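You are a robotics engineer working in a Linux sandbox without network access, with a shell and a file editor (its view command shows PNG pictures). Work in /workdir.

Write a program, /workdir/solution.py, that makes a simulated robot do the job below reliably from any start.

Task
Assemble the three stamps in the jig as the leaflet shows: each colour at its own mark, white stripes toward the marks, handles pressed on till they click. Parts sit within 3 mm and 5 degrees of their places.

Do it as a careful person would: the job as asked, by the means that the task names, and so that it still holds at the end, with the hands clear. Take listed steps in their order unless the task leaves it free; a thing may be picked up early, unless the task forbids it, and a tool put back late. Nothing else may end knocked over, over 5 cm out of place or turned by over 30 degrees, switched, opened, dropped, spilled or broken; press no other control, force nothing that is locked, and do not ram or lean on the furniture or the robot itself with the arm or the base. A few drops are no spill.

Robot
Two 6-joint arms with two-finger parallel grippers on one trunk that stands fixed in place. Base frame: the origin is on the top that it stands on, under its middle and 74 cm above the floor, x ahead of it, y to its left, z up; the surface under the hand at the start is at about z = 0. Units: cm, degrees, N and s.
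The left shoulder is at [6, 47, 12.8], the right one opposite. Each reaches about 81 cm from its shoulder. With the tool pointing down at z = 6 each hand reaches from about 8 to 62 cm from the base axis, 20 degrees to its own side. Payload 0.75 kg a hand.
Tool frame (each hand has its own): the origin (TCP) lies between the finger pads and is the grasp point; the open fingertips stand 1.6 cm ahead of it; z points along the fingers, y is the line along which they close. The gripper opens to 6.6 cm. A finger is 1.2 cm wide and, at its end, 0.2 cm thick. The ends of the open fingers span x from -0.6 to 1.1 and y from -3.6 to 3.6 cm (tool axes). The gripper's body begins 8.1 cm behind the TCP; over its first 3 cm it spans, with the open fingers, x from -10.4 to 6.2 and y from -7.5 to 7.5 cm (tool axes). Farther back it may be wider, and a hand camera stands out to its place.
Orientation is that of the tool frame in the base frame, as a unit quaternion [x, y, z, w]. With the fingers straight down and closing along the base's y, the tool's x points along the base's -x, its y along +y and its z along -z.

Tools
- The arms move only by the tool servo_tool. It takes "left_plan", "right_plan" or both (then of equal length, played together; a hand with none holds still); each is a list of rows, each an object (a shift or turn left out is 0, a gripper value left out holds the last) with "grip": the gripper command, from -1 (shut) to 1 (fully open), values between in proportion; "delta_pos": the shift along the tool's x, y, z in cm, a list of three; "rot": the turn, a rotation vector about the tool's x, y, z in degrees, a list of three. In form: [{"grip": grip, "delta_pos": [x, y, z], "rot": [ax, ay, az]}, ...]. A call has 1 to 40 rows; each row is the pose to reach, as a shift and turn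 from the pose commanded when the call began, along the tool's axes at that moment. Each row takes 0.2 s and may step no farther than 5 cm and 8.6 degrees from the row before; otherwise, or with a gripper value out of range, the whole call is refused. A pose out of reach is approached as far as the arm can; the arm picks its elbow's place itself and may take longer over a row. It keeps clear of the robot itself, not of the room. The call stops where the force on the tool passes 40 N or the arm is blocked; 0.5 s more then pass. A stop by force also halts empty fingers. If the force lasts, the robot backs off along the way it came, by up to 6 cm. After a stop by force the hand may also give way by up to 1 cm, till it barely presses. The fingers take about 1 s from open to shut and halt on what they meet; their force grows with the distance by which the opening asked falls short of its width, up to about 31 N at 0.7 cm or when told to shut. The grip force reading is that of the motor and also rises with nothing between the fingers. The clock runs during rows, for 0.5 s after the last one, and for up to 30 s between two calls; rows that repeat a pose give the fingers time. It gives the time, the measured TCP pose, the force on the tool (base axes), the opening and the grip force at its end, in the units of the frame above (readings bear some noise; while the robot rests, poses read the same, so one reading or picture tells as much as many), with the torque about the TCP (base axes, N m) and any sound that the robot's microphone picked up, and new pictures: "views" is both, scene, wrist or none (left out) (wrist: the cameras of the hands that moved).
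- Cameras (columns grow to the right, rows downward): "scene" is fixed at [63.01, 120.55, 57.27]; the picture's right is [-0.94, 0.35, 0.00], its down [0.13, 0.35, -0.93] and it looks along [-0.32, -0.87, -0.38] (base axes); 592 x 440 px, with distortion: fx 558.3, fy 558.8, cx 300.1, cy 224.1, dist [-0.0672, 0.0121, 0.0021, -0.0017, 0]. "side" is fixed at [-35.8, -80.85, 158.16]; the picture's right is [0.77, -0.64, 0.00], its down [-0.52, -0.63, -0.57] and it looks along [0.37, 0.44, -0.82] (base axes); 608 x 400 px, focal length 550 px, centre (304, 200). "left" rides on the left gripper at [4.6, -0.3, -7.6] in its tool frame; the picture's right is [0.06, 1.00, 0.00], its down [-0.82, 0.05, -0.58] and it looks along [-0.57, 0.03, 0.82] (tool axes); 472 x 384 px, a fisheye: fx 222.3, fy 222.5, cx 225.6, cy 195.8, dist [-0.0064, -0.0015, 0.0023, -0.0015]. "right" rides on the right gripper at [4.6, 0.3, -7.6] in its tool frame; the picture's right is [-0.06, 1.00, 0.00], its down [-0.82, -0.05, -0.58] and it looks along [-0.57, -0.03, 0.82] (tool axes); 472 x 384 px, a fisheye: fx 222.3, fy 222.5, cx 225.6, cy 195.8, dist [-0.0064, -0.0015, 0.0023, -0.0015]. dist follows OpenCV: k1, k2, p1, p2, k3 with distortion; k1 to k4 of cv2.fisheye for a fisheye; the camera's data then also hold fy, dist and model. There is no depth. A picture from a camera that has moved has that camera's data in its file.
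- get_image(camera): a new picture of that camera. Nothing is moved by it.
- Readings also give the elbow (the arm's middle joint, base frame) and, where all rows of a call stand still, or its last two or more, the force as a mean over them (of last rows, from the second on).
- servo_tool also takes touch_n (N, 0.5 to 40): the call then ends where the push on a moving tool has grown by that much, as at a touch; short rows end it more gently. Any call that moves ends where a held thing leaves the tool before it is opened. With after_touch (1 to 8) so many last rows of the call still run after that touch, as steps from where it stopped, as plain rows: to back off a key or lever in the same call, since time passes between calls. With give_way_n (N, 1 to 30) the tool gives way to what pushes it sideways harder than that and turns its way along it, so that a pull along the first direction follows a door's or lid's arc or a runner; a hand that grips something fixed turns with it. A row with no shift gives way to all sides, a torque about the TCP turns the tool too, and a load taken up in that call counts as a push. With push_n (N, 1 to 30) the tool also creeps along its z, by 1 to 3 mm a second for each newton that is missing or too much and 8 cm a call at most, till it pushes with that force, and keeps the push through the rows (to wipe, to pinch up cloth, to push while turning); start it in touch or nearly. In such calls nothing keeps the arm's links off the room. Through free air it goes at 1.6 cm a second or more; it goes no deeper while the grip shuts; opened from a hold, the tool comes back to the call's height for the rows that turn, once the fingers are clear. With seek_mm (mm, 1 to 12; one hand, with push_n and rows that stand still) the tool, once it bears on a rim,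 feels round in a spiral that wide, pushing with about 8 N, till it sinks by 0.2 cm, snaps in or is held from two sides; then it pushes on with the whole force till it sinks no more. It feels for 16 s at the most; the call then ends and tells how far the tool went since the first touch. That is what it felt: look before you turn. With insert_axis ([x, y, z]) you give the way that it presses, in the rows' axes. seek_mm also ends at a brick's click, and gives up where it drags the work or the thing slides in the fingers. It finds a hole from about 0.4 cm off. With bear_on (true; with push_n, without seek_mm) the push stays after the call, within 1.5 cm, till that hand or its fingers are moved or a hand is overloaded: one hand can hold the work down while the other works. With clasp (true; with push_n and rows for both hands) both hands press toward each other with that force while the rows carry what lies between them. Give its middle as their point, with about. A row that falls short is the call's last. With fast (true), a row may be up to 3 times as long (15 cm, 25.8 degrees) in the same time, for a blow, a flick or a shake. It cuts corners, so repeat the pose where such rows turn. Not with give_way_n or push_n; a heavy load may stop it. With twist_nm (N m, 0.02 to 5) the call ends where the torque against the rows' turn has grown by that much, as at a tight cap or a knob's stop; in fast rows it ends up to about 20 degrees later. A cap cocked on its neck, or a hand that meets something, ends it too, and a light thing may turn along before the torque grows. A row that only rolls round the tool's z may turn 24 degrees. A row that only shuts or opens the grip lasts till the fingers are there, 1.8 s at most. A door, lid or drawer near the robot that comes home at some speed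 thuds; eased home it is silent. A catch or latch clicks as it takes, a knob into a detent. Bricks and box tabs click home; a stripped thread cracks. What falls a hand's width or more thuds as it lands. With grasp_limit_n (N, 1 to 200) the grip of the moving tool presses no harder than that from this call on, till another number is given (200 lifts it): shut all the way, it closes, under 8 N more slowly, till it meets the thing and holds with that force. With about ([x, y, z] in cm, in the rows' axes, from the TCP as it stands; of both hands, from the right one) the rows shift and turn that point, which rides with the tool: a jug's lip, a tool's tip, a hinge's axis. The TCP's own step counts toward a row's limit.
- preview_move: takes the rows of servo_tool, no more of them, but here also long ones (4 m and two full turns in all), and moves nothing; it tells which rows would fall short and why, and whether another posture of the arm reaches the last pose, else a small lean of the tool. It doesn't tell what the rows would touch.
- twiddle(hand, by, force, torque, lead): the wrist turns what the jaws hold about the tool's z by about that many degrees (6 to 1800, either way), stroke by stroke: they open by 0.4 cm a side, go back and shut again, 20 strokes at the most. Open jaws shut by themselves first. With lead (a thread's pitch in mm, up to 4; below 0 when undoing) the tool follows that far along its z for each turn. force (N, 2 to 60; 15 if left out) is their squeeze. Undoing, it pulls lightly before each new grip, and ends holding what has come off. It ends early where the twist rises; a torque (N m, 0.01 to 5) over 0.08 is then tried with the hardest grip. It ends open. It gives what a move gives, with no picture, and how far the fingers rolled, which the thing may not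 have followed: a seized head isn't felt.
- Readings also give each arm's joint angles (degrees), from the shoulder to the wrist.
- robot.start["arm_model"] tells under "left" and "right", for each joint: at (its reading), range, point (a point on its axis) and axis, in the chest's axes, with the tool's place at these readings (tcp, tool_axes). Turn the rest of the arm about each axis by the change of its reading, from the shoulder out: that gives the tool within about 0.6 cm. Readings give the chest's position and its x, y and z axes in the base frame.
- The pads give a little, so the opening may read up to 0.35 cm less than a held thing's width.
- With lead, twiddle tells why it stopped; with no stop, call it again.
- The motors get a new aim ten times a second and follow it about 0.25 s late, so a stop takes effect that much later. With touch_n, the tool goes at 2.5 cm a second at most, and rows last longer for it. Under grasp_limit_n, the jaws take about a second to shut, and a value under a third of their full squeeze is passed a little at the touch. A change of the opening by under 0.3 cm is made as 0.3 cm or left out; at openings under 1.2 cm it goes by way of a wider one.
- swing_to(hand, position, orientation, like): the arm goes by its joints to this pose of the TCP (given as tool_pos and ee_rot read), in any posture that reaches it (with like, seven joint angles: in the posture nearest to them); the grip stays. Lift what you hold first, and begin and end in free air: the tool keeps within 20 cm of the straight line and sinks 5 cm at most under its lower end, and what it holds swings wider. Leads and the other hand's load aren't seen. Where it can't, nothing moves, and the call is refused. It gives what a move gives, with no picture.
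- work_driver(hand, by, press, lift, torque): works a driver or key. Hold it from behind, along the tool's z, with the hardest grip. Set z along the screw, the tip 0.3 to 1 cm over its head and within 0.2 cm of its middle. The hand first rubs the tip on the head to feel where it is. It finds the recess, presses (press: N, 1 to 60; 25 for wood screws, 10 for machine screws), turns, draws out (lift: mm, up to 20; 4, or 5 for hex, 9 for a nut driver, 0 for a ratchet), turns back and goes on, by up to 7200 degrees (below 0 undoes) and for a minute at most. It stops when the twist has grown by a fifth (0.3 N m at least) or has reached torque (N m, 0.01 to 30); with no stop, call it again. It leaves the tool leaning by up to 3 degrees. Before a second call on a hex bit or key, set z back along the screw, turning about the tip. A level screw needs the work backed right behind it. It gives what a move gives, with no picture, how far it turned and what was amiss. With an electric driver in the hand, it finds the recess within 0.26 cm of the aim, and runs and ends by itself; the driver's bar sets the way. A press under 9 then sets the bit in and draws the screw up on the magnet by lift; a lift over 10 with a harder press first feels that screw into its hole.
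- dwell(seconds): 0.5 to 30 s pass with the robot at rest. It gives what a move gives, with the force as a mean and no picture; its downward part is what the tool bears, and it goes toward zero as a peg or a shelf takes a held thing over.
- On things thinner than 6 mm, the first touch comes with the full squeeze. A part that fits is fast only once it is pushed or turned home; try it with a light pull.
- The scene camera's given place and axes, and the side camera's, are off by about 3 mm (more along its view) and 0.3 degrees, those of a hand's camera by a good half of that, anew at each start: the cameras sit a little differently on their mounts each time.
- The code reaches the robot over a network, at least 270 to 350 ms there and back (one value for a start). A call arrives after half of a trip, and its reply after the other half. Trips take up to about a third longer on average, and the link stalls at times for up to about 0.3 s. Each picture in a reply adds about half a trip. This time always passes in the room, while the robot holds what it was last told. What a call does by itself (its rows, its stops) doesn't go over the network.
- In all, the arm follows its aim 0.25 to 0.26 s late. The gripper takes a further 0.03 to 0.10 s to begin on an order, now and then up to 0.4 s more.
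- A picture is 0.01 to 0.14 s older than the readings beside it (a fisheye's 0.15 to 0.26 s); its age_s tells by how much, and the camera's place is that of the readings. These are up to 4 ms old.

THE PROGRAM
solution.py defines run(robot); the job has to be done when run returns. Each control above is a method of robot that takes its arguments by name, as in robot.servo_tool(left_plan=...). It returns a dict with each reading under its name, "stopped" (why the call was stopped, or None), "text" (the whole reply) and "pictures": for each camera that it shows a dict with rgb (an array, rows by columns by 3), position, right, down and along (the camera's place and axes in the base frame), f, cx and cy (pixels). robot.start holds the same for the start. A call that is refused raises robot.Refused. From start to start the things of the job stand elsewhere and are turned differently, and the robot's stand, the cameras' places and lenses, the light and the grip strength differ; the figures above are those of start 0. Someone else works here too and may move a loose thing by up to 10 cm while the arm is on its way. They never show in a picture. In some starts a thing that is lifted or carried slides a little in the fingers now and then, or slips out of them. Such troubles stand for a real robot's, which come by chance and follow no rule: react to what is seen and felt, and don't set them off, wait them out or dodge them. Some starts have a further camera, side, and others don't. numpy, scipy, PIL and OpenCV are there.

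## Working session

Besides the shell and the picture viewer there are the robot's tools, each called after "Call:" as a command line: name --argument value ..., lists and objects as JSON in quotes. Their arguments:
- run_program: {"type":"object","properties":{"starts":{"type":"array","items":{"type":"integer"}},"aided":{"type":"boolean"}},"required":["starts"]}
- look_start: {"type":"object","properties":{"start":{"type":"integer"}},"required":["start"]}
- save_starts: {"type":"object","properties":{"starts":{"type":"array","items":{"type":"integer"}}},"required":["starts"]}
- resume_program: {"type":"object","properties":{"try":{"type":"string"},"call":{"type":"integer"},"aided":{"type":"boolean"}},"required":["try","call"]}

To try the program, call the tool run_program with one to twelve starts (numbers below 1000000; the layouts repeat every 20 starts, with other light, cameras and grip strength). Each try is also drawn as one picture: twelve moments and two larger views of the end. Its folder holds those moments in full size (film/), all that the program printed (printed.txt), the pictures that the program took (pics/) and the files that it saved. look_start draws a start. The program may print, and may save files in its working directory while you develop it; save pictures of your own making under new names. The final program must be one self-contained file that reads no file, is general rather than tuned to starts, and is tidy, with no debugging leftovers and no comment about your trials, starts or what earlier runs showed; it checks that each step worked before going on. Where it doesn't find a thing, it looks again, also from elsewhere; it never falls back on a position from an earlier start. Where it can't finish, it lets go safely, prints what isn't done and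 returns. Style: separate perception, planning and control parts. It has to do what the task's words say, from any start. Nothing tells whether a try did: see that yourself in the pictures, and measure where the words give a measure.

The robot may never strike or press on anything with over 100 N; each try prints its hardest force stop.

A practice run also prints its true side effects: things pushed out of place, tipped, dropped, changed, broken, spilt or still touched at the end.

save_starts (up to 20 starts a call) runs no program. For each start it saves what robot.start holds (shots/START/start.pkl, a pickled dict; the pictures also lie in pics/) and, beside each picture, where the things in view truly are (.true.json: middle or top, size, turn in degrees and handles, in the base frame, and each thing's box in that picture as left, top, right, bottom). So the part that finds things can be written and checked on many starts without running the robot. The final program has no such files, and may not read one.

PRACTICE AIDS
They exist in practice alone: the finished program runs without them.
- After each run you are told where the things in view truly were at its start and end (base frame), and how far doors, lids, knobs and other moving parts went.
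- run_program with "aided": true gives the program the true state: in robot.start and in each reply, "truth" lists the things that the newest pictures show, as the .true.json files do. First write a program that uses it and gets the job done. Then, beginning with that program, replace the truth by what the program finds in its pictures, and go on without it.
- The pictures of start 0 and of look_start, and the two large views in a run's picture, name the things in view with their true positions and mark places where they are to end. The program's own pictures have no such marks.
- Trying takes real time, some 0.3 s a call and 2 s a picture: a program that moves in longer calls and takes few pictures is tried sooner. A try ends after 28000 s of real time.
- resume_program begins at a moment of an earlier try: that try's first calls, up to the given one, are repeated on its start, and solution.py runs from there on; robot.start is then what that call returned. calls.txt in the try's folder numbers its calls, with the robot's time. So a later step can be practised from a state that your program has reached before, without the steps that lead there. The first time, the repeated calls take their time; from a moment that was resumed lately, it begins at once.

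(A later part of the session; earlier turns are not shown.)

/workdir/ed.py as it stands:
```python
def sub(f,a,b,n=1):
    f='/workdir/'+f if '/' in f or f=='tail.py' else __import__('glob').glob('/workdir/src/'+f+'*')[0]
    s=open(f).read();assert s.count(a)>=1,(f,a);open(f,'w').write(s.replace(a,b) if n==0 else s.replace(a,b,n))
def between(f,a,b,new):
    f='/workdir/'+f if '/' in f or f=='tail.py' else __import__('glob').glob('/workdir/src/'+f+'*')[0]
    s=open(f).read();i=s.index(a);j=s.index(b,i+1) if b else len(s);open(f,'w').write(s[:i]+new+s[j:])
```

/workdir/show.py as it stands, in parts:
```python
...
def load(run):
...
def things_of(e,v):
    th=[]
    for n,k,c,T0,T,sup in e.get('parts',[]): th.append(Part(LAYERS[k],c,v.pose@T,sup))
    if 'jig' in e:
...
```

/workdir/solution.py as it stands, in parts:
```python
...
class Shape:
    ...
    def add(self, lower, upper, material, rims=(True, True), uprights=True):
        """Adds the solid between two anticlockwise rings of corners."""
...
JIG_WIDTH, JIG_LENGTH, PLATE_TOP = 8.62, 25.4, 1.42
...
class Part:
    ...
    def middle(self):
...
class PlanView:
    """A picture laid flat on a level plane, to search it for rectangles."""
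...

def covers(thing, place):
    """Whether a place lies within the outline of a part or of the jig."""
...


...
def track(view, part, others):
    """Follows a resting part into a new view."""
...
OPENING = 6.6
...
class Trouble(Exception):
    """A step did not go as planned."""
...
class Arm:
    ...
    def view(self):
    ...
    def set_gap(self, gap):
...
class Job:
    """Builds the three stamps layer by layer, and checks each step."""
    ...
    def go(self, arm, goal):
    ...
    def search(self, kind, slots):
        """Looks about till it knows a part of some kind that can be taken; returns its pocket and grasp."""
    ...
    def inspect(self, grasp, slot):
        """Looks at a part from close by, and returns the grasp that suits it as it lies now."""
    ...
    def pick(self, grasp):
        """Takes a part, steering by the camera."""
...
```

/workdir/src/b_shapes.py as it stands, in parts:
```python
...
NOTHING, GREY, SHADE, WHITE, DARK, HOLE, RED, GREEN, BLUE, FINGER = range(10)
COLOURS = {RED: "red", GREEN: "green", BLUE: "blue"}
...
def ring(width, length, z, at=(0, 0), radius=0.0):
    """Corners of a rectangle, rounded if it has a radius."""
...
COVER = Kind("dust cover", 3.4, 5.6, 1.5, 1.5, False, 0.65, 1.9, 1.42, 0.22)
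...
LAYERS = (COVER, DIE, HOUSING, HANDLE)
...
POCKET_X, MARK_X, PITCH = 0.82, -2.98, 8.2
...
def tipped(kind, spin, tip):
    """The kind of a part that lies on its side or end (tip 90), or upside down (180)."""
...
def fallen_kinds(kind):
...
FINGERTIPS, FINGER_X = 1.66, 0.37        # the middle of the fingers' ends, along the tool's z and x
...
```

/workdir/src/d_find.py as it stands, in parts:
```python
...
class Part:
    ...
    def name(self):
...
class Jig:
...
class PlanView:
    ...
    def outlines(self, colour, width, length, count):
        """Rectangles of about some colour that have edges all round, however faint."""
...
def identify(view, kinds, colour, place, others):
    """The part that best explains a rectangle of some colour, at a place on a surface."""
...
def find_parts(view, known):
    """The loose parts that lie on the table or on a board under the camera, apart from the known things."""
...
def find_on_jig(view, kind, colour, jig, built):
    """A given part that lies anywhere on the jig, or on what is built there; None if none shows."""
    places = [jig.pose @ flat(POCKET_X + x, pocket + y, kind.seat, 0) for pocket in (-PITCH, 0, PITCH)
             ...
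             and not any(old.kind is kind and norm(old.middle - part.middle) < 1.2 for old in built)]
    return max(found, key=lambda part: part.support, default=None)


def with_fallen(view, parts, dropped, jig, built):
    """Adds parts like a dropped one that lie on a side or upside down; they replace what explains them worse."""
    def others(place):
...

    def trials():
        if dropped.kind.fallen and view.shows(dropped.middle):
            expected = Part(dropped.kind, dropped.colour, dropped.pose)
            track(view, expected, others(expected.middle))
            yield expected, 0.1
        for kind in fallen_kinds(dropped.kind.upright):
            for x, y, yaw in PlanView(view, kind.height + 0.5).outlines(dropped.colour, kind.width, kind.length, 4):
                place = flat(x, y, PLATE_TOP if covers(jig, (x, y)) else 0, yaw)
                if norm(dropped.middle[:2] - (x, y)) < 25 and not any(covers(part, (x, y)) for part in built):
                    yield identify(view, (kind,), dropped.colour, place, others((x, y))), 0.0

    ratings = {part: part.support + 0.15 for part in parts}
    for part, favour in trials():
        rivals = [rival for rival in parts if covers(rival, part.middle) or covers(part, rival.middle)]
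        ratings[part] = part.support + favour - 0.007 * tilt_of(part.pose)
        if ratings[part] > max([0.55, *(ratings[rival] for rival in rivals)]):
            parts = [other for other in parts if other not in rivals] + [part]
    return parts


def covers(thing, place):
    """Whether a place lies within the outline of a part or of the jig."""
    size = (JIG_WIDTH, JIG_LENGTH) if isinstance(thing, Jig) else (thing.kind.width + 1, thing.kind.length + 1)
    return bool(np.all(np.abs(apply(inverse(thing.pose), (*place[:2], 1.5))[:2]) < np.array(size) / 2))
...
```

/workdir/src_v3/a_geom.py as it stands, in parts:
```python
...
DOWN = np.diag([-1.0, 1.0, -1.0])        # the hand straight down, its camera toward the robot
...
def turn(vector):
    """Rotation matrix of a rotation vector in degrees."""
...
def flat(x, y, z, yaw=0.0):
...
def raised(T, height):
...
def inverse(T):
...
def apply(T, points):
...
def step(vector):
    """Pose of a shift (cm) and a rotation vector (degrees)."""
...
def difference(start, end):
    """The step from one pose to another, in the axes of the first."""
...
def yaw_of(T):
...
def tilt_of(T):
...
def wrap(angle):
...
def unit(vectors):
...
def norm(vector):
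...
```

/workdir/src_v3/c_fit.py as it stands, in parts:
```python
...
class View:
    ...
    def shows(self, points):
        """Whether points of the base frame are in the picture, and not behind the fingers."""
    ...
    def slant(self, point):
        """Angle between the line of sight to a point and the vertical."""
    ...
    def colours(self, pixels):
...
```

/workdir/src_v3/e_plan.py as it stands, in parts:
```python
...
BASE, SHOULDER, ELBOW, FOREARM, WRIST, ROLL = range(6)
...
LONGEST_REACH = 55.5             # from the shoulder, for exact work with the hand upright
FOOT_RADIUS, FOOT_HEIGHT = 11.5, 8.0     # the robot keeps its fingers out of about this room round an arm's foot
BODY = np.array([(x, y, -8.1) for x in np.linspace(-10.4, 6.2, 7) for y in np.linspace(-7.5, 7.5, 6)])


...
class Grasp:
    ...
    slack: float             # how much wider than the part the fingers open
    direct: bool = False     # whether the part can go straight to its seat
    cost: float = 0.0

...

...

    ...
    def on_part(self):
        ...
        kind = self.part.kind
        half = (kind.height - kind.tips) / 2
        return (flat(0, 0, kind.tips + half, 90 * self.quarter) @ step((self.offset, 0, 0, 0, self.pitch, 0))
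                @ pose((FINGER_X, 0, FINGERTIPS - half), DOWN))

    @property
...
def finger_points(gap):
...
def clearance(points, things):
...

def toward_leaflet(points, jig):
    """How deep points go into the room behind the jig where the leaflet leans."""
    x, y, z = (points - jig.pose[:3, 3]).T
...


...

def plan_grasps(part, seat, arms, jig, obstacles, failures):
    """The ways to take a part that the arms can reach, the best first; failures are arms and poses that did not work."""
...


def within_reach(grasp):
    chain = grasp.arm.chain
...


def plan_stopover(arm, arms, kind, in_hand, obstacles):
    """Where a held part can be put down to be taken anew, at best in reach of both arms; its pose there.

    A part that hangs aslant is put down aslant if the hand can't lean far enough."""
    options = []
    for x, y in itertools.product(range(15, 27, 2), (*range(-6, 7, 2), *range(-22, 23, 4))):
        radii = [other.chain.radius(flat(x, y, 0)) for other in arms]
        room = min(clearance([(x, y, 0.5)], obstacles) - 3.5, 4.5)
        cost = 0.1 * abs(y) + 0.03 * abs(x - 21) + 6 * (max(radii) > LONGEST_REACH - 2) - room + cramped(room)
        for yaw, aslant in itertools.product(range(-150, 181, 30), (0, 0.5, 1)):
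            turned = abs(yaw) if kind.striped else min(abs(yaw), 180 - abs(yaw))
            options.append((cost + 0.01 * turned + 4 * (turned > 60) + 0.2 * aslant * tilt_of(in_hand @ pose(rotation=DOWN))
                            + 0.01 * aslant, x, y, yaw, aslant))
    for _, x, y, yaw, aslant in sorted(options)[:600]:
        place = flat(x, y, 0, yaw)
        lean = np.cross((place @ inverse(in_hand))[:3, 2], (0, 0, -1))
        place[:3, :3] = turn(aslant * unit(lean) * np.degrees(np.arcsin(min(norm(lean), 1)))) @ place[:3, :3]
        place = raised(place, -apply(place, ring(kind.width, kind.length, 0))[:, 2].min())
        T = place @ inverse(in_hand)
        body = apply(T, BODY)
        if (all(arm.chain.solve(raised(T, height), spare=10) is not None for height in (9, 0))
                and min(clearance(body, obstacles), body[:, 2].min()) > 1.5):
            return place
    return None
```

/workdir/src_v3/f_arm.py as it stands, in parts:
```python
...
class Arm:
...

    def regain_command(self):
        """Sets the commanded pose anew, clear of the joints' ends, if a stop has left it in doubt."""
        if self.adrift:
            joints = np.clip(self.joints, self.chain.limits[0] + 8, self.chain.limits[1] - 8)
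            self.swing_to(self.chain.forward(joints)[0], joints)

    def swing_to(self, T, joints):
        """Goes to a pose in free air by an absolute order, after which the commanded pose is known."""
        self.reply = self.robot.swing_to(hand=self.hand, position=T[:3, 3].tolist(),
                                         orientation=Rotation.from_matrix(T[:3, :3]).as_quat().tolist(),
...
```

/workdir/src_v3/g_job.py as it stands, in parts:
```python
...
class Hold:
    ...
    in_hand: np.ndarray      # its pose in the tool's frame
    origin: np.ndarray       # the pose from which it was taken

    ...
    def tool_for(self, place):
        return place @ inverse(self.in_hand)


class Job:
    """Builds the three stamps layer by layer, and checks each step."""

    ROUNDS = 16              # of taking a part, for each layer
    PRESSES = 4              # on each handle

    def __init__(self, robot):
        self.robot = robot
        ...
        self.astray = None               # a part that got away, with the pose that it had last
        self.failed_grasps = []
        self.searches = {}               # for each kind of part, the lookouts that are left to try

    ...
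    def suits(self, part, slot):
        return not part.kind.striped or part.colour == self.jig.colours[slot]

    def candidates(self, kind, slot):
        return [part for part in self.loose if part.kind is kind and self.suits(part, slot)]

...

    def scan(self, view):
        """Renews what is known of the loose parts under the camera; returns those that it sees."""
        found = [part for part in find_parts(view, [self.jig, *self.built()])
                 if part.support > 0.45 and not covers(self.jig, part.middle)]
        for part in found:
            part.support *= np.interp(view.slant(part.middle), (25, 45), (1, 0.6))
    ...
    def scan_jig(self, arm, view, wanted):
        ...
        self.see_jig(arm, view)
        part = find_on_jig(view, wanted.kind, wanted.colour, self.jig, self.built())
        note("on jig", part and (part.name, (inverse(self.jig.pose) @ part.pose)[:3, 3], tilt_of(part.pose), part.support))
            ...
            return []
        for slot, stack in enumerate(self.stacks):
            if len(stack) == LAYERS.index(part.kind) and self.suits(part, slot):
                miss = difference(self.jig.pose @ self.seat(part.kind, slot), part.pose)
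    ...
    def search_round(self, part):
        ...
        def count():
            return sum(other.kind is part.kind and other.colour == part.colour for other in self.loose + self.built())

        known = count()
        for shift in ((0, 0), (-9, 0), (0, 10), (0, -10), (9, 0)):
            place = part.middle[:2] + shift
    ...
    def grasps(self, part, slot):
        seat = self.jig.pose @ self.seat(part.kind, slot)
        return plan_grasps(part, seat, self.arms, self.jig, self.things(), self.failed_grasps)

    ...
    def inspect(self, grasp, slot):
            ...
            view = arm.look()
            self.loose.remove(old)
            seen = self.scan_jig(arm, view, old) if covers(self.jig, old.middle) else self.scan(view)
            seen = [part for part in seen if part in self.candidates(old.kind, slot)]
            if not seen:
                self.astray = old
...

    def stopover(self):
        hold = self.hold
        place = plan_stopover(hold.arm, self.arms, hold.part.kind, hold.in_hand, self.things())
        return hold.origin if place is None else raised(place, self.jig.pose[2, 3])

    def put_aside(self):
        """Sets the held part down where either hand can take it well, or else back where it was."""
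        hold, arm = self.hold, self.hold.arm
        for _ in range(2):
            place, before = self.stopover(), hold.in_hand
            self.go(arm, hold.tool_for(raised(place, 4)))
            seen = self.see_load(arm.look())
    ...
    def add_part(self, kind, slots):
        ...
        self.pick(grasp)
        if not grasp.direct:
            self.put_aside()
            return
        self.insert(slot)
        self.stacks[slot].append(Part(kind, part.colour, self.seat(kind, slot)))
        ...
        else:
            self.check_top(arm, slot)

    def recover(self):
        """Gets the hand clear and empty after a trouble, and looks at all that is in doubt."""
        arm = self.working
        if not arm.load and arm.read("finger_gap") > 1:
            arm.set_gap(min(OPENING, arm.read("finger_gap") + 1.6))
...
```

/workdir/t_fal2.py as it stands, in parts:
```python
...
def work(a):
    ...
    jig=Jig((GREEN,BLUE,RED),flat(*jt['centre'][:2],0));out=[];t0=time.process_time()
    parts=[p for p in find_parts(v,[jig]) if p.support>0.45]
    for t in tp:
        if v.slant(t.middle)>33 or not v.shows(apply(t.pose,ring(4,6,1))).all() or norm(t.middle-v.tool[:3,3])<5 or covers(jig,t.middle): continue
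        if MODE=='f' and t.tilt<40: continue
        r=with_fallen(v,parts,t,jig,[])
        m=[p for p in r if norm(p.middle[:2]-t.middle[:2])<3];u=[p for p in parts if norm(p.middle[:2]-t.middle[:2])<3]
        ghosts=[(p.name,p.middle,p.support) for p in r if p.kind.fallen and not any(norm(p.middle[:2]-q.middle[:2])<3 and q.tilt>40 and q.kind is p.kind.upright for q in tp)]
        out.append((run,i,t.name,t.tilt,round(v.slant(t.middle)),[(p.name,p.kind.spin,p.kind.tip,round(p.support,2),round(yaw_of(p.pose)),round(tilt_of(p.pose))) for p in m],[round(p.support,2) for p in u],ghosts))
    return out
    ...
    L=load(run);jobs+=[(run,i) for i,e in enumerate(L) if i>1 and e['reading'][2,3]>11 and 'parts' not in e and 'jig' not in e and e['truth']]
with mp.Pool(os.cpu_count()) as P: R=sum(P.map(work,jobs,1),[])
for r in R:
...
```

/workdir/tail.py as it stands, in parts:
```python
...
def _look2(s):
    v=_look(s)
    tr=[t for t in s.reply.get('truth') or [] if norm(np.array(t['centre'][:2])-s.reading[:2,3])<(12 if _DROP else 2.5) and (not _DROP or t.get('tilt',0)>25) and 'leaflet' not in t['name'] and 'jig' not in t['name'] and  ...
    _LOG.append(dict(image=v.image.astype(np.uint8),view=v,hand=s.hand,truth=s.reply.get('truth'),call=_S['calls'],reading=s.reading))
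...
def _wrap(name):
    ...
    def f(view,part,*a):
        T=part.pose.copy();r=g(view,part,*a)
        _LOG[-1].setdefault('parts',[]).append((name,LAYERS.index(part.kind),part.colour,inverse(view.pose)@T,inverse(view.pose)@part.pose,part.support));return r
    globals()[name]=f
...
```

View /workdir/v/a.png

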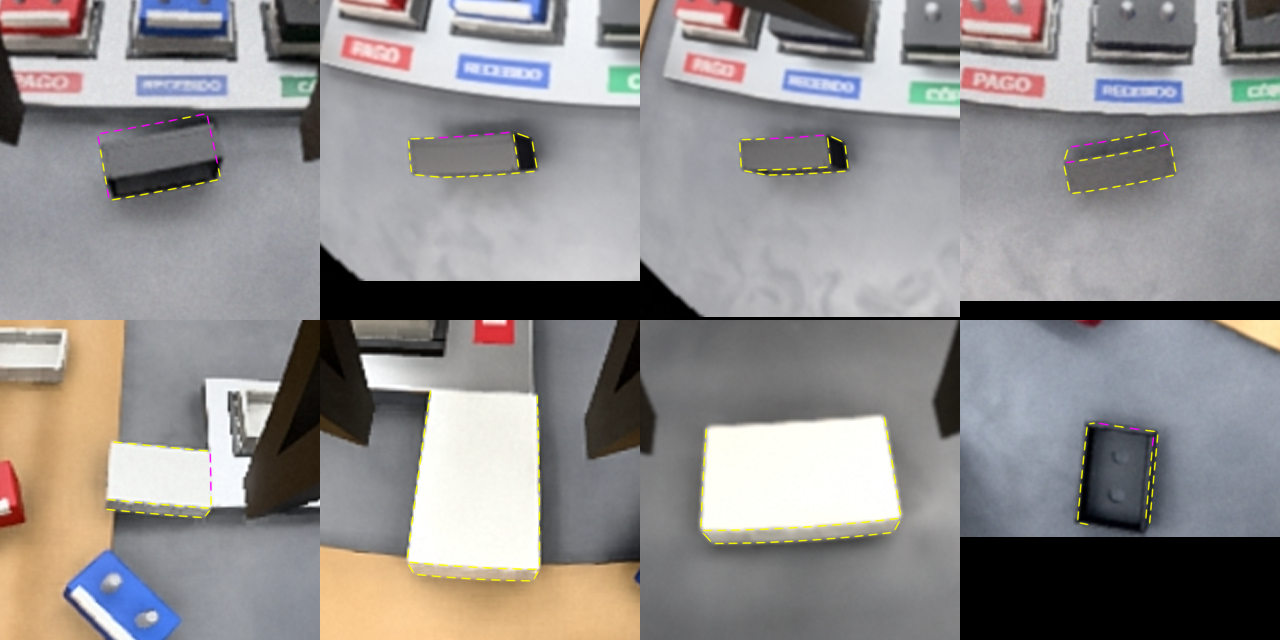

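```bash
cd /workdir; python - <<'E'
from ed import *
sub('d','''                    yield identify(view, (kind,), dropped.colour, place, others((x, y))), 0.0
''','''                    for aside in (0,) if dropped.colour in COLOURS else (0, -1.2, 1.2):
                        yield identify(view, (kind,), dropped.colour, place @ flat(aside, 0, 0), others((x, y))), 0.0
''')
# ---- planning
sub('e','''BODY = np.array([(x, y, -8.1) for x in np.linspace(-10.4, 6.2, 7) for y in np.linspace(-7.5, 7.5, 6)])
''','''MAST_RADIUS = 6.0                # of what stands on the robot's middle
BODY = np.array(list(itertools.product(np.linspace(-10.4, 6.2, 7), np.linspace(-7.5, 7.5, 6), (-8.1, -11.1, -15))))
ROLLING_PITCH = {0: 35, 2: -45}  # for each quarter: with this lean the hand can give a fallen part a quarter turn
''')
sub('e','''    direct: bool = False     # whether the part can go straight to its seat
''','''    direct: bool = False     # whether the part can go straight to its seat, or a fallen one be rolled
''')
sub('e','''        half = (kind.height - kind.tips) / 2
        return (flat(0, 0, kind.tips + half, 90 * self.quarter) @ step((self.offset, 0, 0, 0, self.pitch, 0))
                @ pose((FINGER_X, 0, FINGERTIPS - half), DOWN))
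''','''        pivot = kind.height / 2 if kind.fallen else (kind.height + kind.tips) / 2
        return (flat(0, 0, pivot, 90 * self.quarter) @ step((self.offset, 0, 0, 0, self.pitch, 0))
                @ pose((FINGER_X, 0, FINGERTIPS + kind.tips - pivot), DOWN))
''')
sub('e','''def toward_leaflet(points, jig):
''','''def room_for_body(T, things):
    """How far the gripper's body keeps from things, the table and the robot's mast, beyond a margin."""
    body = apply(T, BODY)
    return min(clearance(body, things) - 1, body[:, 2].min() - 1.5, np.hypot(*body[:, :2].T).min() - MAST_RADIUS)


def toward_leaflet(points, jig):
''')
between('e','def plan_grasps(','def within_reach(','''def all_grasps(arm, part, may_serve):
    for quarter in ROLLING_PITCH if part.kind.fallen else range(4):
        aside = 1.2 if quarter % 2 else min(0.7, part.kind.width / 2 - 0.6)
        fits_seat = may_serve and not part.kind.fallen and (quarter == 0 or (quarter == 2 and not part.kind.striped))
        for offset, pitch, slack in itertools.product((0, -aside, aside), (0, -15, 15, -30, 30), (1.5, 0.8)):
            yield Grasp(arm, part, quarter, offset, pitch, slack, fits_seat and not offset and not pitch)
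        if part.kind.fallen:
            yield Grasp(arm, part, quarter, 0, ROLLING_PITCH[quarter], 1.5, True)


def plan_grasps(part, seat, arms, jig, obstacles, failures):
    """The ways to take a part that the arms can reach, the best first; failures are arms and poses that failed."""
    near = [thing for thing in obstacles if thing is not part and norm(thing.pose[:2, 3] - part.pose[:2, 3]) < 28]
    grasps = [grasp for arm in arms if arm.chain.radius(part.pose) <= LONGEST_REACH + 3
              for grasp in all_grasps(arm, part, serves(arm, arms, seat))]
    for grasp in grasps:
        T = grasp.pose
        room = min(clearance(apply(T, finger_points(grasp.gap)), near), room_for_body(T, near))
        failed = sum(arm is grasp.arm and norm(difference(old, T) / (1, 1, 1, 20, 20, 20)) < 1 for arm, old in failures)
        grasp.cost = ((not grasp.direct) * (3 + 0.04 * abs(grasp.pitch)) + 0.3 * (grasp.quarter % 2)
                      + 1.3 * abs(grasp.offset) + 0.6 * (grasp.slack < 1) + 2 * failed
                      + cramped(room) + cramped(grasp.room_at_foot) + 0.01 * grasp.arm.chain.radius(T)
                      + 3 * toward_leaflet(np.vstack([apply(T, BODY), apply(grasp.lookout, BODY)]), jig))
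    return filter(within_reach, sorted(grasps, key=lambda grasp: grasp.cost))


''')
between('e','def plan_stopover(',None,'''def plan_stopover(arm, arms, kind, in_hand, obstacles):
    """Where a held part can be put down to be taken anew, at best in reach of both arms; its pose there.

    A part that hangs aslant is put down aslant if the hand can't lean far enough."""
    handy_yaws = (-90, 90) if kind.fallen else (0,) if kind.striped else (0, 180)
    hand_tilt = tilt_of(in_hand @ pose(rotation=DOWN))
    options = []
    for x, y in itertools.product(range(15, 27, 2), (*range(-6, 7, 2), *range(-22, 23, 4))):
        radii = [other.chain.radius(flat(x, y, 0)) for other in arms]
        room = min(clearance([(x, y, 0.5)], obstacles) - 3.5, 4.5)
        cost = 0.1 * abs(y) + 0.03 * abs(x - 21) + 6 * (max(radii) > LONGEST_REACH - 2) - room + cramped(room)
        for yaw, aslant in itertools.product(range(-150, 181, 30), (0, 0.2, 0.5, 1) if hand_tilt > 10 else (0,)):
            turned = min(abs(wrap(yaw - handy)) for handy in handy_yaws)
            options.append((cost + 0.01 * turned + 4 * (turned > 60) + 0.01 * (aslant * hand_tilt) ** 2,
                            x, y, yaw, aslant))
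    for _, x, y, yaw, aslant in sorted(options)[:2000]:
        place = flat(x, y, 0, yaw)
        lean = np.cross((place @ inverse(in_hand))[:3, 2], (0, 0, -1))
        place[:3, :3] = turn(aslant * hand_tilt * unit(lean)) @ place[:3, :3]
        place = raised(place, -apply(place, ring(kind.width, kind.length, 0))[:, 2].min())
        T = place @ inverse(in_hand)
        if room_for_body(T, obstacles) > 0.3:
            postures = [arm.chain.solve(raised(T, height), spare=10) for height in (9, 0)]
            if all(joints is not None and abs(joints[ROLL] - postures[0][ROLL]) < 60 for joints in postures):
                return place
    return None
''')
# ---- arm
between('f','    def regain_command(','    def swing_to(','''    def regain_command(self):
        """Sets the hand upright and clear of the joints' ends, if a stop has left the commanded pose in doubt."""
        if self.adrift:
            joints = np.clip(self.joints, self.chain.limits[0] + 8, self.chain.limits[1] - 8)
            upright = self.chain.solve(self.chain.upright(self.chain.forward(joints)[0][:3, 3], joints[ROLL]), spare=4)
            joints = joints if upright is None else upright
            self.swing_to(self.chain.forward(joints)[0], joints)

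''')
# ---- job
sub('g','''        return place @ inverse(self.in_hand)

''','''        return place @ inverse(self.in_hand)

    def rolled(self):
        """The same hold on a fallen part, told as of a part that lies a quarter turn nearer to upright."""
        old = self.part.kind
        new = tipped(old.fallen, old.spin, old.tip - 90)
        change = old.frame @ inverse(new.frame)
        return Hold(self.arm, Part(new, self.part.colour, self.part.pose @ change), self.in_hand @ change, None)

''')
sub('g','ROUNDS = 16 ','ROUNDS = 20 ')
sub('g','''        self.failed_grasps = []
''','''        self.dropped = {}                # by colour, such parts while they are not built in: they may have fallen over
        self.failed_grasps = []
''')
sub('g','''        return not part.kind.striped or part.colour == self.jig.colours[slot]
''','''        return part.colour not in COLOURS or part.colour == self.jig.colours[slot]
''')
sub('g','if part.kind is kind and self.suits(part, slot)]','if part.kind.upright is kind.upright and self.suits(part, slot)]')
sub('g','''    def scan(self, view):
        """Renews what is known of the loose parts under the camera; returns those that it sees."""
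        found = [part for part in find_parts(view, [self.jig, *self.built()])
                 if part.support > 0.45 and not covers(self.jig, part.middle)]
''','''    def add_fallen(self, view, parts):
        for dropped in self.dropped.values():
            parts = with_fallen(view, parts, dropped, self.jig, self.built())
        return parts

    def scan(self, view):
        """Renews what is known of the loose parts under the camera; returns those that it sees."""
        found = [part for part in self.add_fallen(view, find_parts(view, [self.jig, *self.built()]))
                 if part.support > 0.45 and not covers(self.jig, part.middle)]
        note("scan", [(p.name, p.kind.spin, p.kind.tip, p.middle, yaw_of(p.pose), p.support) for p in found if p.colour in self.dropped]) if self.dropped else None
''')
between('g','        part = find_on_jig(view, wanted.kind','        for slot, stack in enumerate(self.stacks):\n            if len(stack) == LAYERS','''        found = self.add_fallen(view, find_on_jig(view, wanted.kind.upright, wanted.colour, self.jig, self.built()))
        found = [part for part in found if part.colour == wanted.colour and covers(self.jig, part.middle)]
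        note("on jig", [(part.name, (inverse(self.jig.pose) @ part.pose)[:3, 3], tilt_of(part.pose), part.support) for part in found])
        if not found:
            return []
        part = max(found, key=lambda part: part.support)
''')
sub('g','            if len(stack) == LAYERS.index(part.kind) and self.suits(part, slot):','            if LAYERS[len(stack):][:1] == (part.kind,) and self.suits(part, slot):')
sub('d','''or on what is built there; None if none shows."""''','''or on what is built there; in a list, if one shows."""''')
sub('d','''    return max(found, key=lambda part: part.support, default=None)
''','''    return sorted(found, key=lambda part: part.support)[-1:]
''')
sub('g','''            return sum(other.kind is part.kind and other.colour == part.colour for other in self.loose + self.built())

        known = count()
''','''            return sum(other.kind.upright is part.kind.upright and other.colour == part.colour
                       for other in self.loose + self.built())

        known, self.dropped[part.colour] = count(), part
''')
sub('g','seat = self.jig.pose @ self.seat(part.kind, slot)\n        return plan_grasps','seat = self.jig.pose @ self.seat(part.kind.upright, slot)\n        return plan_grasps')
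sub('g','''            self.loose.remove(old)
            seen =''','''            self.loose.remove(old)
            if old.kind.fallen or old.colour in self.dropped:
                self.dropped[old.colour] = old
            seen =''')
sub('g','''    def stopover(self):
        hold = self.hold
        place = plan_stopover(hold.arm, self.arms, hold.part.kind, hold.in_hand, self.things())
        return hold.origin if place is None else raised(place, self.jig.pose[2, 3])

    def put_aside(self):
        """Sets the held part down where either hand can take it well, or else back where it was."""
        hold, arm = self.hold, self.hold.arm
        for _ in range(2):
            place, before = self.stopover(), hold.in_hand
''','''    def stopover(self, hold):
        place = plan_stopover(hold.arm, self.arms, hold.part.kind, hold.in_hand, self.things())
        note("stopover", hold.part.name, hold.part.kind.tip, place is not None and (place[:3, 3], yaw_of(place), tilt_of(place)))
        return hold.fallback if place is None else raised(place, self.jig.pose[2, 3])

    def roll_over(self):
        """Has the fallen part in the fingers put down with a quarter turn, if there is a place for that."""
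        rolled = self.hold.rolled()
        rolled.fallback = self.stopover(rolled)
        if rolled.fallback is not None:
            self.hold = rolled

    def put_aside(self):
        """Sets the held part down where either hand can take it well, or else back where it was."""
        hold, arm = self.hold, self.hold.arm
        for _ in range(2):
            place, before = self.stopover(hold), hold.in_hand
''')
sub('g','    origin: np.ndarray       # the pose from which it was taken','    fallback: np.ndarray     # a pose in which it can be put down: as a rule that from which it was taken')
sub('g','''        if not grasp.direct:
            self.put_aside()
            return
''','''        if part.kind.fallen and grasp.direct:
            self.roll_over()
        if part.kind.fallen or not grasp.direct:
            self.put_aside()
            return
''')
sub('g','''        else:
            self.check_top(arm, slot)

    def recover''','''        else:
            self.check_top(arm, slot)
        if kind.striped or len(slots) == 1:
            self.dropped.pop(part.colour, None)

    def recover''')
E
grep -n "def put_aside" -A24 src/g_job.py | tail -16; cat t_plan.py | head -30
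```

```text
346-        if seen:
347-            arm.settle(hold.tool_for(raised(place, 1.5)), 0.3, 2)
348-            arm.touch_down(0.8, 2.8)
349-        else:
350-            self.astray = hold.part
351-            arm.touch_down(1.0, 5.3)
352-        note("set down", hold.pose[:3, 3], arm.read("ft_force"))
353-        hold.part.pose = hold.pose
354-        if self.astray is not hold.part:
355-            self.loose.append(hold.part)
356-        self.let_go(arm)
357-
358-    def let_go(self, arm):
359-        self.hold = None
360-        arm.set_gap(min(OPENING, arm.read("finger_gap") + 1.6))
361-        arm.shift((0, 0, 4.5), 1.2)
exec(open('/workdir/dev.py').read())
import json
class R: pass
for s in map(int,sys.argv[1:]):
    r=R();r.start=pickle.load(open(f'shots/{s}/start.pkl','rb'));arms=[Arm(r,'left'),Arm(r,'right')];T={}
    for f in glob.glob(f'shots/{s}/**/*.true.json',recursive=True):
        d=json.load(open(f));d=d['things'] if isinstance(d,dict) else d
        for t in d: t['centre']=t.get('centre') or t.get('middle');T[t['name'],tuple(t['centre'])]=t
    parts=true_parts(T.values());j=[t for t in T.values() if 'jig' in t['name']][0];jig=Jig((RED,GREEN,BLUE),flat(*j['centre'][:2],0))
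    out=[];t0=time.time()
    for p in parts:
        if p.tilt>4:
            sg=1 if p.pose[0,3]>35 else -1;p.pose=pose(p.middle,turn((0,sg*p.tilt,0)))@pose(-p.middle)@p.pose
        g=next(plan_grasps(p,jig.pose,arms,jig,[jig]+parts,[]),None)
        if g is None: out.append(f'{p.name} NONE');continue
        if g.cost>4.2 or g.pitch or g.offset:
            pl=plan_stopover(g.arm,arms,p.kind,inverse(g.on_part),[jig]+[q for q in parts if q is not p])
            out.append('%s (%.0f %.0f) q%d o%.1f p%d s%.1f c%.1f foot %.1f -> %s'%(p.kind.name[:3],*p.pose[:2,3],g.quarter,g.offset,g.pitch,g.slack,g.cost,g.room_at_foot,pl is not None and '%.0f %.0f y%.0f t%.0f'%(*pl[:2,3],yaw_of(pl),tilt_of(pl))))
    print(s,len(parts),'%.1fs'%(time.time()-t0),*['\n   '+o for o in out])
```

```bash
cd /workdir; python - <<'E'
from ed import *
between('g','''        if seen:
            arm.settle(hold.tool_for(raised(place, 1.5))''','    def let_go(','''        if not seen:
            self.set_down_here()
            return
        arm.settle(hold.tool_for(raised(place, 1.5)), 0.3, 2)
        arm.touch_down(0.8, 2.8)
        note("set down", hold.pose[:3, 3], tilt_of(hold.pose), arm.read("ft_force"))
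        self.loose.append(Part(hold.part.kind, hold.part.colour, flat(*hold.pose[:3, 3], yaw_of(hold.pose))))
        self.let_go(arm)

    def set_down_here(self):
        """Lowers the held part straight down till it rests on something; how it lies then has to be looked at."""
        hold = self.hold
        hold.arm.touch_down(1.0, hold.pose[2, 3] + 1.3)
        hold.part.pose, self.astray = hold.pose, hold.part
        self.let_go(hold.arm)

''')
between('g','''        while True:
            layers =''','            if unpressed:','''        while True:
            if self.hold or self.astray:
                self.attempt(self.recover)
            if self.hold:
                self.attempt(self.set_down_here)
            if self.hold:
                return
            layers = [len(stack) for stack in self.stacks]
            unpressed = [slot for slot, layer in enumerate(layers)
                         if layer == len(LAYERS) and slot not in self.clicked and presses[slot] < self.PRESSES]
            layer = min((layer for layer in layers if layer < len(LAYERS) and rounds[layer] < self.ROUNDS),
                        default=None)
''')
E
cat > t_roll.py <<'E'
exec(open('/workdir/dev.py').read())
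class R: pass
r=R();r.start=pickle.load(open('shots/0/start.pkl','rb'));arms=[Arm(r,'left'),Arm(r,'right')]
rng=np.random.default_rng(int(sys.argv[1]))
for n in range(int(sys.argv[2])):
    jig=Jig((RED,GREEN,BLUE),flat(34,rng.choice([-8,-3,2,7]),0));k=LAYERS[n%4];fk=fallen_kinds(k);f=fk[rng.integers(len(fk))];col=RED if k.striped else WHITE if k is COVER else DARK
    built=[Part(q,RED,jig.pose@flat(POCKET_X,y,q.seat)) for q in LAYERS[:n%4+1] for y in(-PITCH,0,PITCH)]
    while True:
        p=Part(f,col,flat(rng.uniform(11,45),rng.uniform(-35,35),0,rng.uniform(-180,180)))
        if clearance(apply(p.pose,ring(f.width,f.length,.5)),[jig])>0 and not covers(jig,p.middle): break
    txt='%s %d/%d (%.0f %.0f y%.0f)'%(k.name[:3],f.spin,f.tip,*p.pose[:2,3],yaw_of(p.pose));t0=time.time()
    for _ in range(6):
        if not p.kind.fallen: break
        g=next(plan_grasps(p,jig.pose,arms,jig,[jig]+built,[]),None)
        if g is None: txt+=' NOGRASP';break
        h=Hold(g.arm,p,inverse(g.on_part),None)
        if g.direct: h=h.rolled()
        pl=plan_stopover(g.arm,arms,h.part.kind,h.in_hand,[jig]+built)
        if pl is None: txt+=' NOPLACE';break
        txt+=' | %s q%d p%d c%.1f -> (%.0f %.0f y%.0f t%.0f)'%(g.arm.hand[0],g.quarter,g.pitch,g.cost,*pl[:2,3],yaw_of(pl),tilt_of(pl))
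        p=Part(h.part.kind,col,flat(*pl[:2,3],0,yaw_of(pl)))
    print(txt,'OK' if not p.kind.fallen else 'FAIL','%.1fs'%(time.time()-t0))
E
python t_roll.py 0 24
```

```text
dus 90/90 (20 -32 y-174) | r q0 p0 c3.2 -> (21 0 y-90 t0) | r q0 p35 c0.5 -> (21 0 y180 t11) OK 0.3s
die -90/90 (42 7 y83) | l q0 p35 c0.5 -> (21 -4 y-60 t11) OK 1.5s
hou 90/90 (43 22 y-179) | l q0 p35 c0.4 -> (21 0 y0 t11) OK 0.3s
han 0/180 (12 16 y-117) | l q2 p0 c3.3 -> (21 0 y-90 t0) | r q0 p35 c0.8 -> (21 0 y90 t0) | l q0 p35 c0.5 -> (21 0 y-60 t0) OK 0.7s
dus 0/180 (12 -26 y61) | r q0 p35 c0.5 -> (21 0 y90 t0) | l q0 p35 c0.5 -> (21 0 y180 t11) OK 0.3s
die 90/90 (44 13 y54) | l q0 p0 c3.5 -> (21 0 y-90 t0) | r q0 p35 c0.5 -> (21 4 y60 t11) OK 1.6s
hou 0/180 (24 -26 y80) | r q2 p-45 c0.3 -> (21 0 y90 t9) | l q0 p35 c0.6 -> (19 0 y180 t11) OK 0.7s
han 90/90 (22 -1 y140) | r q2 p0 c3.5 -> (21 0 y-90 t0) | r q0 p35 c0.5 -> (21 4 y60 t11) OK 1.9s
dus 0/180 (23 5 y-64) | l q0 p0 c3.5 -> (21 0 y-90 t0) | r q0 p35 c0.9 -> (21 0 y90 t0) | l q0 p35 c0.5 -> (21 0 y180 t11) OK 0.4s
die 90/90 (22 -8 y140) | r q2 p-45 c1.4 -> (21 -4 y30 t9) OK 0.6s
hou 0/90 (32 -29 y120) | r q2 p-45 c0.6 -> (21 0 y60 t9) OK 0.4s
han -90/90 (19 26 y-159) | l q0 p35 c0.2 -> (21 -4 y-60 t11) OK 1.5s
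dus 90/90 (16 -3 y107) | l q2 p-45 c0.8 -> (21 0 y0 t9) OK 0.2s
die 0/90 (13 -7 y-109) | r q2 p0 c3.8 -> (21 0 y-90 t0) | r q0 p35 c0.5 -> (21 0 y60 t0) OK 0.4s
hou 0/90 (31 -14 y62) | r q0 p0 c3.4 -> (21 0 y-90 t0) | r q0 p35 c0.5 -> (19 0 y180 t11) OK 0.5s
han 0/90 (43 -9 y-142) | r q2 p-45 c0.5 -> (21 0 y60 t9) OK 0.4s
dus 90/90 (43 -4 y164) | r q0 p35 c0.6 -> (21 0 y180 t11) OK 0.2s
die 180/90 (25 8 y178) | l q2 p-45 c0.4 -> (15 0 y0 t9) OK 0.2s
hou 0/180 (27 18 y-1) | l q2 p0 c3.4 -> (21 0 y-90 t0) | r q0 p35 c0.7 -> (21 0 y90 t0) | l q0 p35 c0.6 -> (19 0 y180 t11) OK 0.8s
han 90/90 (35 30 y-139) | l q0 p35 c0.3 -> (21 0 y0 t0) OK 0.1s
dus 0/180 (43 33 y-175) | l q0 p35 c0.7 -> (21 0 y-90 t0) | r q0 p35 c0.6 -> (21 0 y180 t11) OK 0.3s
die -90/90 (44 32 y-126) | l q0 p35 c0.4 -> (21 -4 y-60 t11) OK 1.4s
hou 0/180 (41 23 y-7) | l q2 p0 c3.4 -> (21 0 y-90 t0) | r q0 p35 c0.7 -> (21 0 y90 t0) | l q0 p35 c0.6 -> (19 0 y180 t11) OK 0.8s
han 180/90 (38 30 y-84) | l q2 p-45 c0.4 -> (15 0 y0 t9) OK 0.2s
```

```bash
cd /workdir; python - <<'E'
s=open('t_fal2.py').read()
s=s.replace("parts=[p for p in find_parts(v,[jig]) if p.support>0.45]","""built=[t for t in tp if covers(jig,t.middle)]
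    if built: return []
    parts=find_parts(v,[jig]);done=set()""")
s=s.replace("    for t in tp:\n","    for t in sorted(tp,key=lambda t:v.slant(t.middle))[:2 if MODE=='a' else 12]:\n")
s=s.replace("if built: return []","if built and MODE=='f' and 0: return []").replace("with_fallen(v,parts,t,jig,[])","[p for p in with_fallen(v,parts,t,jig,[]) if not (built and covers(jig,p.middle))]")
s=s.replace("with mp.Pool","jobs=jobs[::int(os.environ.get('EVERY',1))]\nwith mp.Pool")
open('t_fal2.py','w').write(s)
E
time EVERY=2 OMP_NUM_THREADS=1 timeout 3000 python t_fal2.py a 024_start210 024_start211 024_start212 024_start215 024_start216 024_start217 024_start218 021_start150 021_start151 021_start152 021_start153 > v/fp.txt 2>&1; sed 's/np.float64//g;s/_start//' v/fp.txt | cut -c1-230 | tail -40
```

```text
024211 3 dust cover 0 15 [('fallen dust cover', 0, 180, (0.89), 61, 12)] [(0.65)] [('fallen dust cover', array([40.44, 24.17,  1.44]), (0.8921339250949116))]
024211 3 dust cover 0 22 [('dust cover', 0, 0, (0.71), 11, 0)] [(0.71)] [('fallen dust cover', array([40.44, 24.17,  1.44]), (0.8921339250949116))]
021153 8 housing 0 12 [('housing', 0, 0, (0.96), 141, 0)] [(0.96)] [('fallen housing', array([ 31.26, -20.26,   1.09]), (0.8210870040325149))]
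97 cases 97 upright
real	1m16.325s
user	2m27.497s
sys	0m1.979s
```

```bash
cd /workdir; sed -i 's/out.append((run,i,t.name/out.append((run,(i,round(e["reading"][2,3])),t.name/' t_fal2.py; time OMP_NUM_THREADS=1 timeout 560 python t_fal2.py a 024_start210 024_start211 024_start212 024_start215 024_start216 024_start217 024_start218 021_start150 021_start151 021_start152 021_start153 021_start159 021_start140 021_start145 021_start146 $(cd runs; ls -d 020_start* | while read d; do [ -f $d/log.pkl ] && echo $d; done) > v/fp.txt 2>&1; sed 's/np.float64//g;s/_start//' v/fp.txt | cut -c1-230 | tail -40
```

```text
024210 (7, 20) housing 0 12 [('housing', 0, 0, (0.95), -5, 1)] [(0.95)] [('fallen housing', array([ 35.02, -13.94,   4.73]), (0.7874535339085814)), ('fallen housing', array([ 25.51, -25.96,   1.18]), (0.7369548097917924))]
024211 (3, 20) dust cover 0 15 [('fallen dust cover', 0, 180, (0.89), 61, 12)] [(0.65)] [('fallen dust cover', array([40.44, 24.17,  1.44]), (0.8921339250949116))]
024211 (3, 20) dust cover 0 22 [('dust cover', 0, 0, (0.71), 11, 0)] [(0.71)] [('fallen dust cover', array([40.44, 24.17,  1.44]), (0.8921339250949116))]
024217 (8, 21) housing 0 7 [('housing', 0, 0, (0.86), 168, 4)] [(0.86)] [('fallen housing', array([ 38.42, -34.2 ,   1.2 ]), (0.7226670826837708))]
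024217 (8, 21) housing 0 20 [('housing', 0, 0, (0.77), 93, 1)] [(0.77)] [('fallen housing', array([ 38.42, -34.2 ,   1.2 ]), (0.7226670826837708))]
021150 (7, 20) housing 0 12 [('housing', 0, 0, (0.9), -5, 1)] [(0.9)] [('fallen housing', array([ 25.43, -25.83,   1.17]), (0.655501687703981))]
021153 (8, 20) housing 0 12 [('housing', 0, 0, (0.96), 141, 0)] [(0.96)] [('fallen housing', array([ 31.26, -20.26,   1.09]), (0.8210870040325149))]
021153 (9, 21) housing 0 31 [('fallen housing', 0, 180, (0.84), 141, 1)] [] [('fallen housing', array([ 26.98, -27.82,   1.28]), (0.8365265302901408))]
021159 (8, 20) housing 0 20 [('housing', 0, 0, (0.87), 44, 1)] [(0.87)] [('fallen housing', array([ 38.95, -29.27,   1.4 ]), (0.7900935338580578))]
020124 (85, 11) housing 0 12 [('housing', 0, 0, (0.89), 74, 1)] [(0.89)] [('fallen housing', array([ 33.19, -21.86,   1.34]), (0.6055503524474072))]
020137 (8, 21) housing 0 7 [('housing', 0, 0, (0.94), 168, 1)] [(0.94)] [('fallen housing', array([ 38.56, -34.37,   1.18]), (0.8172926197960596))]
020137 (8, 21) housing 0 20 [('housing', 0, 0, (0.85), 93, 1)] [(0.85)] [('fallen housing', array([ 38.56, -34.37,   1.18]), (0.8172926197960596))]
020139 (8, 21) housing 0 20 [('housing', 0, 0, (0.89), 44, 2)] [(0.89)] [('fallen housing', array([ 39.04, -29.33,   1.2 ]), (0.7959197997044887))]
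439 cases 439 upright
real	5m8.423s
user	10m4.951s
sys	0m4.421s
```

```bash
cd /workdir; python - <<'E'
from ed import *
sub('d','''        for kind in fallen_kinds(dropped.kind.upright):
''','''        for kind in (*fallen_kinds(dropped.kind.upright), dropped.kind.upright):
''')
between('d','    def trials():\n        if dropped.kind.fallen','def covers(thing','''    def trials():
        if dropped.kind.fallen and view.shows(dropped.middle):
            track(view, expected, others(expected.middle))
            yield expected
        for kind in (*fallen_kinds(dropped.kind.upright), dropped.kind.upright):
            for x, y, yaw in PlanView(view, kind.height + 0.5).outlines(dropped.colour, kind.width, kind.length, 4):
                place = flat(x, y, PLATE_TOP if covers(jig, (x, y)) else 0, yaw)
                if norm(dropped.middle[:2] - (x, y)) < 25 and not any(covers(part, (x, y)) for part in built):
                    for aside in (0,) if dropped.colour in COLOURS else (0, -1.2, 1.2):
                        yield identify(view, (kind,), dropped.colour, place @ flat(aside, 0, 0), others((x, y)))

    def rating(part):
        return part.support + (0.1 * (part is expected) - 0.007 * tilt_of(part.pose) if part.kind.fallen else 0.15)

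    expected = Part(dropped.kind, dropped.colour, dropped.pose)
    for trial in trials():
        rivals = [part for part in parts if covers(part, trial.middle) or covers(trial, part.middle)]
        if trial.support > 0.55 and rating(trial) > max([0.55, *map(rating, rivals)]):
            parts = [part for part in parts if part not in rivals] + [trial]
    return parts


''')
sub('tail.py',"LAYERS.index(part.kind),part.colour,inverse(view.pose)@T","(LAYERS.index(part.kind.upright),part.kind.spin,part.kind.tip),part.colour,inverse(view.pose)@T")
sub('tail.py',"(12 if _DROP else 2.5) and (not _DROP or t.get('tilt',0)>25)","(12 if t.get('tilt',0)>40 else 2.5)")
s=open('show.py').read()
s=s.replace("th.append(Part(LAYERS[k],c,v.pose@T,sup))","th.append(Part(LAYERS[k] if isinstance(k,int) else tipped(LAYERS[k[0]],*k[1:]),c,v.pose@T,sup))")
open('show.py','w').write(s)
E
cat > exp5.py <<'E'

_add=Job.add_part;_done=set()
def _add2(s,kind,slots):
    if len(slots)==1 or (kind,len(slots)) in _done or any(p.kind.fallen for p in s.loose): return _add(s,kind,slots)
    rng=_S.setdefault('rng2',np.random.default_rng(int(abs(s.robot.start['pictures']['left']['position'][1])*1e5)))
    slot,grasp=s.search(kind,slots);grasp=s.inspect(grasp,slot);part=grasp.part
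    if part.kind.fallen: return _add(s,kind,slots)
    near=[t for t in s.things() if t is not part];opts=[]
    for q in range(4):
        for pitch in(35,-45):
            g=Grasp(grasp.arm,part,q,0,pitch,1.5)
            if within_reach(g) and min(room_for_body(g.pose,near),clearance(apply(g.pose,finger_points(g.gap)),near),g.room_at_foot-5,1-9*toward_leaflet(apply(g.pose,BODY),s.jig))>.5: opts.append((rng.random()+.6*(q%2),g))
    if not opts:
        s.pick(grasp);s.put_aside();return
    g=min(opts,key=lambda o:o[0])[1];s.go(g.arm,g.lookout);s.pick(g);_done.add((kind,len(slots)))
    new=tipped(kind,int(wrap(-90*g.quarter+(180 if g.pitch>0 else 0))),90)
    h=Hold(g.arm,Part(new,part.colour,part.pose),s.hold.in_hand@inverse(new.frame),None);place=s.stopover(h)
    if place is None: s.put_aside();return
    s.go(g.arm,h.tool_for(raised(place,rng.choice([1.2,1.2,4,7]))));s.hold=None;g.arm.set_gap(OPENING)
    s.astray=Part(kind,part.colour,place);raise Trouble('TIPPED ON PURPOSE '+part.name)
Job.add_part=_add2
E
cat src/*.py tail.py exp5.py > solution.py; python -m py_compile solution.py; python t_plan.py 0 3 5 8 13 17 | head -30
```

```text
0 12 0.9s
3 12 1.0s
5 12 1.1s 
   han (51 -36) q1 o0.0 p30 s1.5 c5.0 foot 27.4 -> 21 0 y30 t0
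8 12 1.1s 
   dus (50 44) q3 o0.0 p15 s1.5 c4.3 foot 27.6 -> 21 0 y0 t0 
   die (19 44) q2 o0.7 p30 s1.5 c5.7 foot 0.7 -> 21 0 y-60 t0
13 12 0.9s 
   han (19 -41) q2 o0.7 p30 s1.5 c5.9 foot 0.5 -> 21 0 y60 t0
17 12 1.2s 
   die (50 27) q2 o0.0 p30 s1.5 c4.7 foot 30.7 -> 21 0 y-60 t0 
   han (21 -47) q3 o0.0 p15 s1.5 c4.3 foot 0.9 -> 21 0 y0 t0
```

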